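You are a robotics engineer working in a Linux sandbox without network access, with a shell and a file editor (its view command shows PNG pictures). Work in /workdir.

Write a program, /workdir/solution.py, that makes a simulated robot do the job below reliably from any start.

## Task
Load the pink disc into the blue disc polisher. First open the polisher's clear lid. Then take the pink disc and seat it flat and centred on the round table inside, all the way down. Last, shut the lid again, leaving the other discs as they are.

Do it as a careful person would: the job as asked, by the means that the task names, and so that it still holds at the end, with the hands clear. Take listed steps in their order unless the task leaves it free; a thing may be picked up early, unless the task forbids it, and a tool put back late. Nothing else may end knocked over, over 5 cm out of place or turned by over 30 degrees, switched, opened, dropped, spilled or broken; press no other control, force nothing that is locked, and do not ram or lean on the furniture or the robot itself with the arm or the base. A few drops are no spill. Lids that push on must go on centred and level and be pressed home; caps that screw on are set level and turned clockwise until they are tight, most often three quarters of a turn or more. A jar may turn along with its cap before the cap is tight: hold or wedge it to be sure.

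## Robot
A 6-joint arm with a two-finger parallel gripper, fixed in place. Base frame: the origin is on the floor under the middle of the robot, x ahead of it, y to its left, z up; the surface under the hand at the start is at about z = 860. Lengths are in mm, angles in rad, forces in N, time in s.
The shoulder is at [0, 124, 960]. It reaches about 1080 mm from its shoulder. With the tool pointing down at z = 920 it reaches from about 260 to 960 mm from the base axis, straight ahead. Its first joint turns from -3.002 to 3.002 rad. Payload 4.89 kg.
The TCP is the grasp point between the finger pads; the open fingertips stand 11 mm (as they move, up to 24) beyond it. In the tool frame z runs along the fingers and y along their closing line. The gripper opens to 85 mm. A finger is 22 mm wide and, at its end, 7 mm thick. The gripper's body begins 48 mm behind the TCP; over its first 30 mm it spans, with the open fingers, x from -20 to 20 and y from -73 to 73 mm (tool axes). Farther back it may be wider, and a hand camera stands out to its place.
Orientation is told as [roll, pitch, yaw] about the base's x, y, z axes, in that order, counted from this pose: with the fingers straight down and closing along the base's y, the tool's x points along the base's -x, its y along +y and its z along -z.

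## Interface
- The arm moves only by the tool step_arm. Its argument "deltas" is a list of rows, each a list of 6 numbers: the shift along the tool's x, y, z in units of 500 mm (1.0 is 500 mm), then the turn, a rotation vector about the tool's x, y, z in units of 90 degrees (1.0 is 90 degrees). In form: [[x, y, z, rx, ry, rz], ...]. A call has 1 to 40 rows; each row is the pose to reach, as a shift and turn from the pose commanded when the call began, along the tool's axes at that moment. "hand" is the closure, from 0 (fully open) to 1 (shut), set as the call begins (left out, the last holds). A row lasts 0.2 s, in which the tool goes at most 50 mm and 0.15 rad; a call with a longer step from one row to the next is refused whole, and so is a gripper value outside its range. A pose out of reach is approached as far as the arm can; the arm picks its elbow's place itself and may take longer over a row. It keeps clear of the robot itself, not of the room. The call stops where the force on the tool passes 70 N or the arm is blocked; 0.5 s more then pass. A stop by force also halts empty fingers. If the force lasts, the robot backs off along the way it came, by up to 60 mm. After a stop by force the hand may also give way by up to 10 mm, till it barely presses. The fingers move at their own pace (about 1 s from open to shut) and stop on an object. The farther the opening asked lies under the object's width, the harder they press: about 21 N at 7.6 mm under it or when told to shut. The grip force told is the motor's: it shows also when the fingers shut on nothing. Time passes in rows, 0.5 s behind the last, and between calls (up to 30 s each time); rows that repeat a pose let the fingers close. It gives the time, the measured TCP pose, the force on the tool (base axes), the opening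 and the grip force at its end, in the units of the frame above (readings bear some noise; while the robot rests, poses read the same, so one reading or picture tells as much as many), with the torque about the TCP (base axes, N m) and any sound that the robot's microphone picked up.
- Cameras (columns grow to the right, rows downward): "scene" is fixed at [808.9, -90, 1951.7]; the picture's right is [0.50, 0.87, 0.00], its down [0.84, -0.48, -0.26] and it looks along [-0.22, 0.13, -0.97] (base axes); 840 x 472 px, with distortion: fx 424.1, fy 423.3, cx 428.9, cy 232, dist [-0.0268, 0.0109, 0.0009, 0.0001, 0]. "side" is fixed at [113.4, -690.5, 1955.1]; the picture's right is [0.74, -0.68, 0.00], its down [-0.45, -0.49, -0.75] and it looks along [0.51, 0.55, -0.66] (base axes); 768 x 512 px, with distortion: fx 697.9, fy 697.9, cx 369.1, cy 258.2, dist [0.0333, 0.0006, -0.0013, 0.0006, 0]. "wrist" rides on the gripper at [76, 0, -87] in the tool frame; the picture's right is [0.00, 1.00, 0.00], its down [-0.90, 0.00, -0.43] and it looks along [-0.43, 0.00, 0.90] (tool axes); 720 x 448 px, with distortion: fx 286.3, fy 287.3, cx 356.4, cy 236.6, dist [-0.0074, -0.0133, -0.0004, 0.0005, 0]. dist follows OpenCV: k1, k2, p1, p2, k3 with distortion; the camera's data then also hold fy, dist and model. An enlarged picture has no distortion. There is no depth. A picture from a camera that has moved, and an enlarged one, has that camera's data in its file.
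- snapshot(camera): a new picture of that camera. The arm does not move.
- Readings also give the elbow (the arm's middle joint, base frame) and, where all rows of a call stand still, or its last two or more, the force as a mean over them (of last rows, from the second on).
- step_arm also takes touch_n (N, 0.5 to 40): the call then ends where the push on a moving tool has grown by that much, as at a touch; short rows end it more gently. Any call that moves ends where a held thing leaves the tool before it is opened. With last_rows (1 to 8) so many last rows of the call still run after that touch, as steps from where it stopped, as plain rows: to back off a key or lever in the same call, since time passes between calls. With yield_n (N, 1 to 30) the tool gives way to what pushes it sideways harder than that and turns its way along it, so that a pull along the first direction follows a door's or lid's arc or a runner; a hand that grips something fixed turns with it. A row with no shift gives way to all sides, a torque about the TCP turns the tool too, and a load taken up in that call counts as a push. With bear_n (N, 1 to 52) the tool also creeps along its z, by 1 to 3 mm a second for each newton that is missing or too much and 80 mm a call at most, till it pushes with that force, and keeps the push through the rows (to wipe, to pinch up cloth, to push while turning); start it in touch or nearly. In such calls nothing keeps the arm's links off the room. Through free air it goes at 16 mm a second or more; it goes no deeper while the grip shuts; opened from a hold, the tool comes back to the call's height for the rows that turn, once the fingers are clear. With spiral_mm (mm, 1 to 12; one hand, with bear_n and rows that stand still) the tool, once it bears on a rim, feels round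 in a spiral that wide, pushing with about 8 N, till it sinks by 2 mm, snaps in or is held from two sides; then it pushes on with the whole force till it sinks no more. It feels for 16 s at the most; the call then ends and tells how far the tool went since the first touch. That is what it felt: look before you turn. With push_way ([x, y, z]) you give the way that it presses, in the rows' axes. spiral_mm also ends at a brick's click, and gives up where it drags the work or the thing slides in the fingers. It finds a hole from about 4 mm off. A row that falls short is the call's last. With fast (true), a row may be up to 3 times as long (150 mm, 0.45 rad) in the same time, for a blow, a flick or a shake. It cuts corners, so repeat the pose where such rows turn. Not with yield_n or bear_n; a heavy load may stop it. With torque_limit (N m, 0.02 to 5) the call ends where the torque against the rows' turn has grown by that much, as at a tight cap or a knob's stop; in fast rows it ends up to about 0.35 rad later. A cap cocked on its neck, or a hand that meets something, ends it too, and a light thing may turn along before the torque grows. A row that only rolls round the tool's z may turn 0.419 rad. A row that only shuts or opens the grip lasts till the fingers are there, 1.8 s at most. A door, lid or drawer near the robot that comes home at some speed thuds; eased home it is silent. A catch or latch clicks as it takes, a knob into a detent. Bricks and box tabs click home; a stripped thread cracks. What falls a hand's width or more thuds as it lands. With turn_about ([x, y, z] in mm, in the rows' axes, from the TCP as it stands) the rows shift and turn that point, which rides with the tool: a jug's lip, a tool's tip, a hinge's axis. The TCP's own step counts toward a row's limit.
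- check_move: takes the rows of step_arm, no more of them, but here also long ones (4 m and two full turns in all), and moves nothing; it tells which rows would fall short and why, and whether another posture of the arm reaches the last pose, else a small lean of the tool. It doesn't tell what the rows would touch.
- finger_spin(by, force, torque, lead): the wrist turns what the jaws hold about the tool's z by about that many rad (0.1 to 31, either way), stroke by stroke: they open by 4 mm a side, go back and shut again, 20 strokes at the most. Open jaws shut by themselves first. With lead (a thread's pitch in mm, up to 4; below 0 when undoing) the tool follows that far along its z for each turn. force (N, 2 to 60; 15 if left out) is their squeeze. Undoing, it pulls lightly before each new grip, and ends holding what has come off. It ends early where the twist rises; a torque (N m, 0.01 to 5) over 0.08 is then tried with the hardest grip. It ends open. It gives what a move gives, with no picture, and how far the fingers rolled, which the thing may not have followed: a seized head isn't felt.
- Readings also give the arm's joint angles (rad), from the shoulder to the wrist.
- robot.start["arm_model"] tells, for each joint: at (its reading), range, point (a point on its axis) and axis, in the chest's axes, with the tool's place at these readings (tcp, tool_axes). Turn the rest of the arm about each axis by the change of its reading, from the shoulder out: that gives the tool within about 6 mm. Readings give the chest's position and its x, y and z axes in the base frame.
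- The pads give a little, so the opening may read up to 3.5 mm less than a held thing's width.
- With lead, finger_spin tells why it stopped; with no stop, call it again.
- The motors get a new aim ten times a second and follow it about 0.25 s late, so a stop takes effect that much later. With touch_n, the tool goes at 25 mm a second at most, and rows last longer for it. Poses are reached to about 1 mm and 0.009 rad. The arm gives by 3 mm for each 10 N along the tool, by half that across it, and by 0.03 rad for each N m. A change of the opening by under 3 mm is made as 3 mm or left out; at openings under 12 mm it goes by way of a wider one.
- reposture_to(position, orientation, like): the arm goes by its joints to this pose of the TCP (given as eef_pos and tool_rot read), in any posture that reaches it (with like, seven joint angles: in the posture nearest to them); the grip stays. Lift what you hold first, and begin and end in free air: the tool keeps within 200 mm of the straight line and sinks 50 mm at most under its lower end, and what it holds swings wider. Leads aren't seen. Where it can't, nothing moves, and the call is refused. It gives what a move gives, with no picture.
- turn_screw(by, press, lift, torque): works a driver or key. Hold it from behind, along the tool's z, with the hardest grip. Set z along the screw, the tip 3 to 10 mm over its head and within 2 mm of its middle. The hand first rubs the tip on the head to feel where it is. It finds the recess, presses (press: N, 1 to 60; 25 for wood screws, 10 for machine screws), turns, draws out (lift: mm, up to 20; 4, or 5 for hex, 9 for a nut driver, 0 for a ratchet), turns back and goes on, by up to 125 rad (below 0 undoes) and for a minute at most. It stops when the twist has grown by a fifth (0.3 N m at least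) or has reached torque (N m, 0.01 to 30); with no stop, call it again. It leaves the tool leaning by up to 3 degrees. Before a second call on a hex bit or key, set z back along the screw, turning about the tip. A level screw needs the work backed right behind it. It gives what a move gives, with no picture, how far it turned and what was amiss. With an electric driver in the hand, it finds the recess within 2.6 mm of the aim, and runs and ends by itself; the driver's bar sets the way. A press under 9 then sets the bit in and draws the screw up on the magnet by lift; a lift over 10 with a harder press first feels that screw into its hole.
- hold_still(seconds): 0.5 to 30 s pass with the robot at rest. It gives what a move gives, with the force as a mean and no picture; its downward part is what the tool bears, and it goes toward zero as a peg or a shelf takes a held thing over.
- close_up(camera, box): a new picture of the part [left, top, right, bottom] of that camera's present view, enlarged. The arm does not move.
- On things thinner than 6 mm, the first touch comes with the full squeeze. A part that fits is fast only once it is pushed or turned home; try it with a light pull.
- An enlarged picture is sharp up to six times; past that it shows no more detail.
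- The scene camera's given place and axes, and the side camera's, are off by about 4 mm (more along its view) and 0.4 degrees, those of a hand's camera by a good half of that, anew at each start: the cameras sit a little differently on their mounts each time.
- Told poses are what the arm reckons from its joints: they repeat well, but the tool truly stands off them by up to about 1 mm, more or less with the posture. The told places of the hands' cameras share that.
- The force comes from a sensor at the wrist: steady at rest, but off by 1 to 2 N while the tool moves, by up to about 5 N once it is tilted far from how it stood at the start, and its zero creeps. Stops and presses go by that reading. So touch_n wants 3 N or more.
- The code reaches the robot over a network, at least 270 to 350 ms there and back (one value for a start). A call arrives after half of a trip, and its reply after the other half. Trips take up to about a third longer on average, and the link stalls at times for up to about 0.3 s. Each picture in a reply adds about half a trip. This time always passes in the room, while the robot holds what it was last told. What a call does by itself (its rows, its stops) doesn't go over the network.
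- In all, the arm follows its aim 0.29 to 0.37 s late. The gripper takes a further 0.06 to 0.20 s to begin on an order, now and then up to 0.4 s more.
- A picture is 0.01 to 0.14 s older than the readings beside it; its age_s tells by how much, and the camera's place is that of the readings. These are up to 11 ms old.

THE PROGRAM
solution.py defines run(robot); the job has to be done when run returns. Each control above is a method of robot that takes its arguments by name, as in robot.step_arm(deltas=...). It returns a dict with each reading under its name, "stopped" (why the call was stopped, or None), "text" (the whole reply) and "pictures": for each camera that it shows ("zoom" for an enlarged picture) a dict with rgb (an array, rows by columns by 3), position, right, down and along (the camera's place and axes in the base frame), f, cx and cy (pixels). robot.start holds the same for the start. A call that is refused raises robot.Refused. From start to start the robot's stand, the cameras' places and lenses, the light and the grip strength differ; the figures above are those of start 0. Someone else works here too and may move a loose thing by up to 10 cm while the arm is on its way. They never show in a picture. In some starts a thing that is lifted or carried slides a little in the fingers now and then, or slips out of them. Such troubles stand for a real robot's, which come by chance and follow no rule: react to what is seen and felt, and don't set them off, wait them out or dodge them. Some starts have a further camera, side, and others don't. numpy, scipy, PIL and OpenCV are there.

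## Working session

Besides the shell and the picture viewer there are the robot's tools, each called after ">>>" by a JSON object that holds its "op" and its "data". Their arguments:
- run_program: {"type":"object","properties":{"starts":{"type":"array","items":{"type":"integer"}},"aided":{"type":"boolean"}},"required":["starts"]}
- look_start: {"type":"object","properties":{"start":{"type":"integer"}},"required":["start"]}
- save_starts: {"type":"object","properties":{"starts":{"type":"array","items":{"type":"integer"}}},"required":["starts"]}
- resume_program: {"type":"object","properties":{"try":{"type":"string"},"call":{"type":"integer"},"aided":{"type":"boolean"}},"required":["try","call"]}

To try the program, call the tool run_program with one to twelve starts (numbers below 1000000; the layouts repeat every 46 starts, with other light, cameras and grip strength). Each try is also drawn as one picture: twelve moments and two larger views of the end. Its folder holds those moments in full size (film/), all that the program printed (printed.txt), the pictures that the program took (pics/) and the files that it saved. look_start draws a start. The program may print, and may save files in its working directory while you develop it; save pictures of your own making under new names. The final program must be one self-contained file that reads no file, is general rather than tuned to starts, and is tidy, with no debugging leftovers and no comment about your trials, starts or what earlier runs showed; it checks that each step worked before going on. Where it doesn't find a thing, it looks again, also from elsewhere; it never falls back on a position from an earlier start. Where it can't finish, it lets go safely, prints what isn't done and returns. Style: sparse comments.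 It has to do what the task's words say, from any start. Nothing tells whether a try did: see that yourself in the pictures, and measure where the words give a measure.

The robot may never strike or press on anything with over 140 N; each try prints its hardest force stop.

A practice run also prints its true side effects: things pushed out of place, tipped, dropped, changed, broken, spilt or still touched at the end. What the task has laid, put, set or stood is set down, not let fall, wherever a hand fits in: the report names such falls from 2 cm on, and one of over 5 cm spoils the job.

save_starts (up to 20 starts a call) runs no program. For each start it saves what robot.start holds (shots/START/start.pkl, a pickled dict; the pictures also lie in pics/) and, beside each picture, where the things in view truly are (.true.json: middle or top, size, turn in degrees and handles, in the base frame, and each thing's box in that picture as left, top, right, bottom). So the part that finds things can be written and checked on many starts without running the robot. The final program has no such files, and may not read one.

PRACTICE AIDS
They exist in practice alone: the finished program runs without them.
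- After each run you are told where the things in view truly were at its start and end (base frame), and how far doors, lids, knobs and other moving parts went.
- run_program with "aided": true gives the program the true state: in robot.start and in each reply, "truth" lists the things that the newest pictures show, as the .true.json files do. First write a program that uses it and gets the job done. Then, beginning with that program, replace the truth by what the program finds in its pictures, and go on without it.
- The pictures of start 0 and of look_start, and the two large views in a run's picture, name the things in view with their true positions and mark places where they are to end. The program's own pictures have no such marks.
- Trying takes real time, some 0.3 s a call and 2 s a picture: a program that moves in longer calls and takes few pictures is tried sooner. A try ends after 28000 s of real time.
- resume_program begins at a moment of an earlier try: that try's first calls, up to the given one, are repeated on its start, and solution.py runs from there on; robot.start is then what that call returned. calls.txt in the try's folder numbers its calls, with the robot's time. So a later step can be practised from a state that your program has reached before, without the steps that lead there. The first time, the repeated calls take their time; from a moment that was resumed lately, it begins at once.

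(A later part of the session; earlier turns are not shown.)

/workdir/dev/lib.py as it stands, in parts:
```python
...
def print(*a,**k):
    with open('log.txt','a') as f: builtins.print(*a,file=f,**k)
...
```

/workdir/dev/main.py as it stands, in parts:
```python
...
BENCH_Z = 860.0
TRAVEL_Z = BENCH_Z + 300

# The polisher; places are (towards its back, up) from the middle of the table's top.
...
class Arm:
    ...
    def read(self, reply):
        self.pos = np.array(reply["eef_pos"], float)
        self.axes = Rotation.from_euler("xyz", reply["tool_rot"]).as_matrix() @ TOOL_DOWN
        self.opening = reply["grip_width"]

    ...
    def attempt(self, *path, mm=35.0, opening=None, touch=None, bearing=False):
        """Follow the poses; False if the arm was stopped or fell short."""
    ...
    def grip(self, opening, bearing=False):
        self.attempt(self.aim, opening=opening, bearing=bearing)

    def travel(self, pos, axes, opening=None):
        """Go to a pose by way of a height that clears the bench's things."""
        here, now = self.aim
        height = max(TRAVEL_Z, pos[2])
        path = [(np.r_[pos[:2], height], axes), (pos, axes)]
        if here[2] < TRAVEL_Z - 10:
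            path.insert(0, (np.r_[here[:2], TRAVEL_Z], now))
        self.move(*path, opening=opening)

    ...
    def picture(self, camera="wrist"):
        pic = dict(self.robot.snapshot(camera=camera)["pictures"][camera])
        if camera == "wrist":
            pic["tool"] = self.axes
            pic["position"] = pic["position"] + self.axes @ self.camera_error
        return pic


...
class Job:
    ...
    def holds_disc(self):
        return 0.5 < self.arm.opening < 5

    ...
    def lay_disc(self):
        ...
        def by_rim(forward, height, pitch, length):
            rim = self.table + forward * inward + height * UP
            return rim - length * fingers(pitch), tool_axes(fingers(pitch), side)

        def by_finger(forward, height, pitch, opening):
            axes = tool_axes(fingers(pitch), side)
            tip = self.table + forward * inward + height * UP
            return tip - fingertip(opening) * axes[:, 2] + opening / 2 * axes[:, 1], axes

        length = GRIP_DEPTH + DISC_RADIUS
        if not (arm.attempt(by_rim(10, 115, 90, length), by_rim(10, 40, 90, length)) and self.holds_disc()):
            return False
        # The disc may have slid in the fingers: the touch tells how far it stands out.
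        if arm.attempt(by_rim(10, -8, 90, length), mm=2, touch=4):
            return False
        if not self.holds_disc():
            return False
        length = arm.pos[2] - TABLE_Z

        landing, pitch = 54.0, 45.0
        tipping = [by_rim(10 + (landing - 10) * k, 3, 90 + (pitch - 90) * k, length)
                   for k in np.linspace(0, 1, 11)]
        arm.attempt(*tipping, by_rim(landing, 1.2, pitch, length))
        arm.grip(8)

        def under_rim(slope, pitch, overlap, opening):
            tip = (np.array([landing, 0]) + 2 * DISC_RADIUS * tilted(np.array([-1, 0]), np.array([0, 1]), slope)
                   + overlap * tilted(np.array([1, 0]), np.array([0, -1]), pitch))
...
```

```bash
cd /workdir/runs; tail -2 015_start15/log.txt | cut -c1-900; for s in 12 13 17; do echo == $s; grep -E "pull_disc|lay_disc|nudge|offset|view_table truth" 015_start$s/log.txt | cut -c1-150; done; cat ../dev/ik.py | head -60
```

```text
   >> pull_disc False 
38 search_disc 77.2 [ 833.2 -225.1 1151.7] f [0.4 1.2 1.1] w 24.1 q6 -2.8  ['out of reach, approached as far as the arm can: row 3 (row 3: joint 3 at its end (1 is at the shoulder); short by 9.0 mm and 0.0 rad)']
== 12
17 view_table truth [([868.0, -193.0, 926.0], 93, -45.0)] [96.1]
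22 view_table truth [([868.0, -193.0, 926.0], 93, -45.0)] [96.1]
33 pull_disc 70.4 [ 861.4 -183.4 1037.1] f [ 0.  -0.3  2.1] w 24.0 q6 -2.723  
34 pull_disc 74.3 [ 861.5 -183.5  962.9] f [0.1 0.3 1.8] w 24.0 q6 -2.723  
35 pull_disc 75.9 [ 861.5 -183.5  962.9] f [0.  0.7 1.8] w 1.6 q6 -2.723  
36 pull_disc 77.9 [ 861.1 -183.8 1012.7] f [-0.4  0.4  0.9] w 1.6 q6 -2.714  
37 pull_disc 80.1 [ 861.7 -184.  1122.2] f [-0.4  0.5  0.9] w 1.6 q6 -2.721  
   >> pull_disc True 
38 lay_disc 85.1 [ 784.9  129.2 1134.1] f [ 0.4 -0.1 -0.2] w 1.6 q6 -0.014  
39 lay_disc 86.7 [ 784.1  128.4 1059.2] f [0.6 0.2 0.3] w 1.6 q6 -0.014  
40 lay_disc 92.4 [ 784.4  128.6 1015.5] f [-0.3  0.7  1. ] w 1.6 q6 -0.016 stopped in row 25: the force on the tool changed by as much as was ask 
41 lay_disc 95.8 [785.  104.1 988.3] f [ 0.  -3.4 -2.8] w 1.6 q6 -0.382  
42 lay_disc 97.6 [785.  104.2 988.3] f [ 0.  -3.3 -2.4] w 8.0 q6 -0.382  
43 lay_disc 100.0 [ 783.8   80.5 1009. ] f [-0.1 -2.7 -3.2] w 8.0 q6 -0.424  
44 lay_disc 101.5 [ 783.8   80.5 1008.9] f [-0.3 -2.5 -3. ] w 32.0 q6 -0.424  
45 lay_disc 106.3 [784.9  66.4 947.5] f [-0.3 -1.5 -1.2] w 32.0 q6 -0.22  
46 lay_disc 107.9 [784.8  60.7 947.7] f [ 0.1 -0.7 -1.1] w 32.0 q6 -0.22  
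47 lay_disc 109.8 [ 784.3  119.2 1042.2] f [ 0.3 -0.2  0.2] w 32.0 q6 -0.024  
   >> lay_disc True 
49 view_table truth [([785.0, 119.0, 918.0], 0, 165.0)] [96.2]
   >> disc_offset [ 0.2 -1.3  0. ] 
== 13
17 view_table truth [([797.0, -193.0, 926.0], 93, -45.0)] [96.0]
22 view_table truth [([797.0, -193.0, 926.0], 93, -45.0)] [96.0]
32 pull_disc 67.2 [ 798.  -191.  1040.6] f [-0.2 -0.1  0.1] w 24.4 q6 -2.78  
33 pull_disc 71.3 [ 798.7 -191.7  966.2] f [0.1 0.  0.2] w 24.4 q6 -2.782  
34 pull_disc 73.1 [ 798.7 -191.7  966.1] f [0.4 0.1 0.1] w 1.6 q6 -2.791  
35 pull_disc 75.2 [ 797.8 -191.5 1015.6] f [ 0.2  0.  -0.5] w 1.6 q6 -2.782  
36 pull_disc 77.2 [ 797.9 -191.2 1126.5] f [ 0.  -0.1 -0.4] w 1.6 q6 -2.782  
   >> pull_disc True 
37 lay_disc 82.3 [ 715.3  129.6 1133.4] f [ 0.  -0.4 -0.4] w 1.6 q6 -0.009  
38 lay_disc 83.9 [ 714.6  128.7 1058.4] f [ 0.2 -0.2 -0.2] w 1.6 q6 -0.01  
39 lay_disc 89.5 [ 714.4  129.  1016.8] f [0.6 0.1 0.7] w 1.6 q6 -0.002 stopped in row 24: the force on the tool changed by as much as was ask 
40 lay_disc 93.0 [714.3 102.8 989.4] f [ 1.5 -1.1  0.7] w 1.6 q6 -0.426  
41 lay_disc 94.9 [714.3 102.8 989.3] f [ 1.6 -1.1  0.9] w 8.0 q6 -0.426  
42 lay_disc 97.1 [ 714.4   81.3 1008.9] f [ 1.5 -1.2  0.6] w 8.0 q6 -0.471  
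43 lay_disc 99.2 [ 714.3   81.1 1008.7] f [ 1.4 -1.2  0.6] w 32.0 q6 -0.471  
44 lay_disc 104.0 [714.1  66.5 947.8] f [ 0.8 -0.5  0.5] w 32.0 q6 -0.23  
45 lay_disc 105.6 [714.2  61.  947.7] f [ 0.9 -0.4  0.3] w 32.0 q6 -0.239  
46 lay_disc 107.5 [ 714.4  119.8 1041.4] f [ 0.1 -0.1  0.3] w 32.0 q6 -0.017  
   >> lay_disc True 
48 view_table truth [([714.0, 118.0, 918.0], 0, -180.0)] [96.1]
   >> disc_offset [-0.3 -3.1  0. ] 
49 nudge_disc 111.9 [714.1  54.6 966.9] f [-0.7  0.4 -0.4] w 0.0 q6 0.042  
50 nudge_disc 114.9 [714.4  54.8 939.2] f [-0.8  0.5  0.1] w 0.0 q6 0.042  
51 nudge_disc 117.1 [714.7  56.7 938.8] f [-1.2  0.6 -0.5] w 0.0 q6 0.04 stopped in row 7: the force on the tool changed by as much as was aske 
52 nudge_disc 118.3 [714.3  54.3 939. ] f [-1.1  0.5 -0.2] w 0.0 q6 0.037  
53 nudge_disc 120.1 [ 714.2   92.6 1031.3] f [-1.1  0.3 -0.9] w 0.0 q6 0.098  
55 view_table truth [([714.0, 120.0, 918.0], 0, -180.0)] [96.1]
   >> disc_offset [-0.6 -0.4  0. ] 
== 17
17 view_table truth [([868.0, -193.0, 926.0], 93, -45.0)] [96.8]
22 view_table truth [([868.0, -193.0, 926.0], 93, -45.0)] [96.8]
33 pull_disc 68.4 [ 864.6 -181.1 1038.2] f [ 0.  -0.8 -0.5] w 24.4 q6 -2.698  
34 pull_disc 72.4 [ 864.4 -181.5  964.6] f [ 0.  -0.6  0.4] w 24.4 q6 -2.7  
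35 pull_disc 74.7 [ 864.2 -181.7  964.6] f [-0.9 -2.1 -0.9] w 2.1 q6 -2.702  
36 pull_disc 76.9 [ 864.3 -181.5 1013.3] f [ 0.1 -0.6 -0.9] w 1.6 q6 -2.7  
37 pull_disc 78.9 [ 864.2 -181.3 1123.6] f [ 0.4 -1.2 -0.9] w 1.6 q6 -2.7  
   >> pull_disc True 
38 lay_disc 83.9 [ 784.6  131.1 1133.3] f [-0.2 -0.4  0. ] w 1.6 q6 0.005  
39 lay_disc 85.5 [ 785.7  131.3 1058.5] f [0.  0.3 0.4] w 1.6 q6 0.003  
40 lay_disc 91.2 [ 785.5  130.9 1016.9] f [-0.5  0.1  0.5] w 1.6 q6 0.003 stopped in row 24: the force on the tool changed by as much as was ask 
41 lay_disc 94.7 [785.4 104.8 988.7] f [-1.8  0.9  2.7] w 1.6 q6 -0.368  
42 lay_disc 96.5 [785.4 105.  988.7] f [-1.9  0.8  2.6] w 8.1 q6 -0.368  
43 lay_disc 98.8 [ 784.7   82.8 1008.4] f [-1.8  1.8  2.6] w 8.1 q6 -0.407  
44 lay_disc 100.5 [ 784.6   82.7 1008.4] f [-1.4  1.5  2.9] w 32.0 q6 -0.41  
45 lay_disc 105.3 [784.5  68.3 947.7] f [-0.8  0.9  1.5] w 32.0 q6 -0.194  
46 lay_disc 106.9 [785.4  63.3 948.1] f [-0.1  0.6  1.7] w 32.0 q6 -0.199  
47 lay_disc 108.7 [ 786.   121.3 1042.7] f [-0.1  0.4  0.3] w 32.0 q6 -0.01  
   >> lay_disc True 
49 view_table truth [([785.0, 120.0, 918.0], 0, 166.0)] [96.9]
   >> disc_offset [ 0.9 -0.7  0. ] 
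from lib import *
import json,glob
s=pickle.load(open('../shots/0/start.pkl','rb')); M=s['arm_model']; C=np.array([0,0,960.])
J=[0,1,3,4,5,6]
def fk(q):
    p=np.array(M['tcp']); R=np.array(M['tool_axes']).T
    for k in range(5,-1,-1):
        j=J[k]; T=Rot.from_rotvec(unit(M['axis'][j])*(q[k]-M['at'][j])).as_matrix(); o=np.array(M['point'][j])
        p=o+T@(p-o); R=T@R
    return p+C,R
from scipy.optimize import least_squares
def ik(p,R,q):
    def f(q):
        a,A=fk(q); return np.r_[a-p,300*Rot.from_matrix(A@R.T).as_rotvec()]
    r=least_squares(f,q); return r.x,np.linalg.norm(r.fun)
if __name__=='__main__':
    u=unit([1,1,0]); v=unit([-1,1,0])
    W=np.array([785,191,917.]); P=W+u*79+Z*20; H=W-u*64+Z*49
    for beta in (0,15,25,35):
      for th,pitch in [(0,50),(60,70),(80,78),(90,85),(99,94),(99,88)]:
        q=np.array([0,0.6,1.0,1.5,1.5,0.5])
        out=[]
        for back in (0,30):
            bar=P+turn(v,th)@(H-P)
            z=u*np.cos(np.radians(pitch))-Z*np.sin(np.radians(pitch))
            zz=z*np.cos(np.radians(beta))-v*np.sin(np.radians(beta))
            q,e=ik(bar-zz*13-z*back,frame(zz,v),q); out+=[np.round(q,2),round(e,1)]
        print(beta,th,pitch,*out)
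    for i in range(46):
        s=pickle.load(open(f'../shots/{i}/start.pkl','rb'))
        th={t['name']:t for f in glob.glob(f'../shots/{i}/pics/*.true.json') for t in json.load(open(f))['things']}
        W=np.array(th['disc polisher well']['top']); d=s['pictures']['scene']['position']-W
        print(i,np.round([d@u,d@v,d[2]]),round(s['pictures']['scene']['f']),end=' | ')
```

View /workdir/runs/015_start15/film.png

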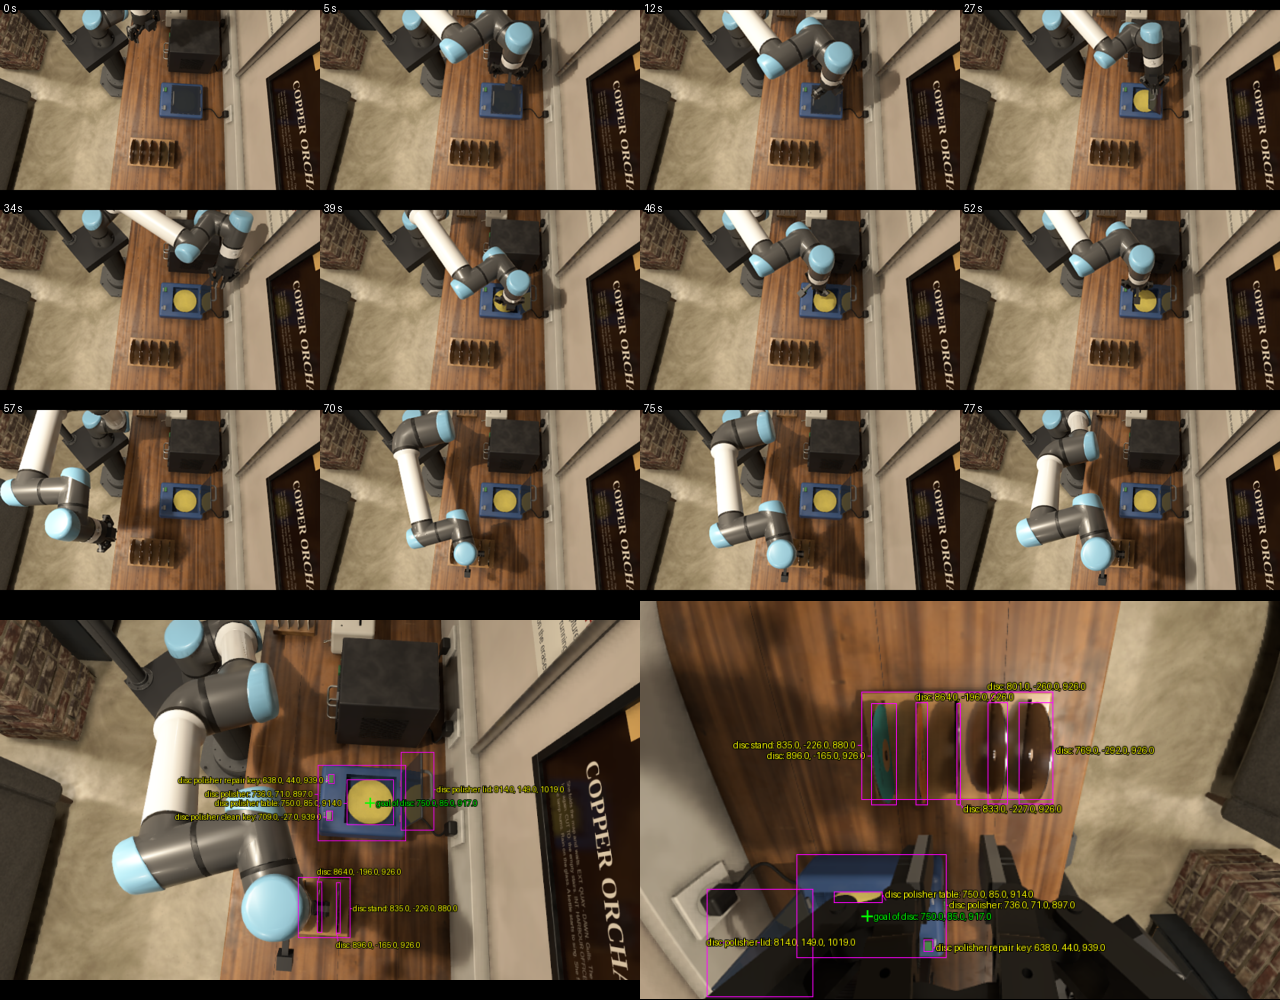

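```bash
cd /workdir/runs; python3 - <<'E'
import re,glob,numpy as np
u=np.array([1,1,0])/2**.5; v=np.array([-1,1,0])/2**.5
for d in sorted(glob.glob('015_start*'))+['014_start1']:
    L=open(d+'/log.txt').read().split('\n')
    out=[]
    for i,l in enumerate(L):
        if 'locate_disc truth' in l:
            t=np.array(eval(l.split('truth ')[1].split('] [')[0]+']')[0][0]); tilt=eval(l.split('truth ')[1].split('] [')[0]+']')[0][1]
            m=re.findall(r'array\(\[(.*?)\]\)',L[i+1]); c=np.array(eval(m[0])); 
            out.append('fit(u%.1f v%.1f z%.1f)'%((c-t)@u,(c-t)@v,(c-t)[2]))
        if 'pull_disc' in l and '>>' not in l:
            p=np.array(re.findall(r'\[(.*?)\]',l)[0].split(),float); f=np.array(re.findall(r'\[(.*?)\]',l)[1].split(),float)
            if p[2]<975: out.append('grip(u%.1f f%.1f t%d)'%((p-t)@u,f@u,tilt))
    print(d,*out)
E
```

```text
015_start10 fit(u-0.8 v0.6 z-1.3) fit(u-0.7 v1.0 z-1.9) grip(u2.1 f0.2 t93) grip(u2.1 f0.1 t93)
015_start11 fit(u-1.8 v-0.6 z-0.9) fit(u-1.7 v-0.4 z-1.5) grip(u0.8 f0.1 t93) grip(u0.8 f0.2 t93)
015_start12 fit(u-0.9 v0.4 z-3.6) fit(u-0.7 v0.4 z-3.9) grip(u2.1 f0.3 t93) grip(u2.1 f0.5 t93)
015_start13 fit(u-0.4 v-0.0 z-2.0) fit(u-0.6 v0.3 z-2.1) grip(u2.1 f0.1 t93) grip(u2.1 f0.4 t93)
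015_start14 fit(u-0.6 v-1.1 z-2.0) fit(u-0.5 v-0.8 z-2.9) grip(u2.1 f0.2 t93) grip(u2.1 f0.0 t93)
015_start15 fit(u-0.6 v0.7 z-2.3) fit(u-0.6 v0.9 z-2.9) grip(u2.5 f0.2 t93) grip(u2.5 f0.2 t93)
015_start16 fit(u0.6 v-0.2 z-1.6) fit(u0.6 v0.1 z-1.8) grip(u3.0 f-0.2 t93) grip(u3.0 f-0.6 t93)
015_start17 fit(u2.3 v-0.4 z-2.6) fit(u2.4 v-0.0 z-3.0) grip(u5.6 f-0.4 t93) grip(u5.3 f-2.1 t93)
015_start18 fit(u0.8 v-0.2 z-0.4) fit(u0.9 v0.2 z-0.7) grip(u3.5 f0.4 t93) grip(u3.5 f0.1 t93)
015_start9 fit(u-0.2 v-1.8 z-2.0) fit(u-0.1 v-1.3 z-2.4) grip(u2.1 f-0.4 t93) grip(u2.1 f-0.6 t93) fit(u-0.9 v-1.2 z-1.5) fit(u-0.7 v-0.8 z-1.8) grip(u-1.0 f-0.8 t88) grip(u-1.3 f-1.6 t88)
014_start1 fit(u1.1 v0.6 z-2.0) fit(u1.1 v0.9 z-2.5) grip(u3.7 f-0.5 t93) grip(u3.7 f-0.7 t93)
```

```bash
cd /workdir/dev; cp main.py main_v1.py; python3 - <<'E'
s=open('main.py').read()
s=s.replace("""            path.insert(0, (np.r_[here[:2], TRAVEL_Z], now))
""","""            drawn_in = here[:2] * min(1, TRAVEL_REACH / np.linalg.norm(here[:2]))
            path.insert(0, (np.r_[drawn_in, TRAVEL_Z], now))
""").replace("TRAVEL_Z = BENCH_Z + 300\n","TRAVEL_Z, TRAVEL_REACH = BENCH_Z + 300, 820.0\n").replace("landing, pitch = 54.0, 45.0","landing, pitch = 55.0, 45.0")
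s=s.replace("""        # The disc may have slid in the fingers: the touch""","""        # The disc may have slid in the fingers: the touch""")
s=s.replace("""        if not (arm.attempt(by_rim(10, 115, 90, length), by_rim(10, 40, 90, length)) and self.holds_disc()):
            return False
""","""        if not (arm.attempt(by_rim(10, 115, 90, length)) and self.holds_disc()):
            return False
        arm.picture()
        if not (arm.attempt(by_rim(10, 40, 90, length)) and self.holds_disc()):
            return False
""")
open('main.py','w').write(s)
E
cat main.py hook.py > ../solution.py
```

```text
(no output)
```

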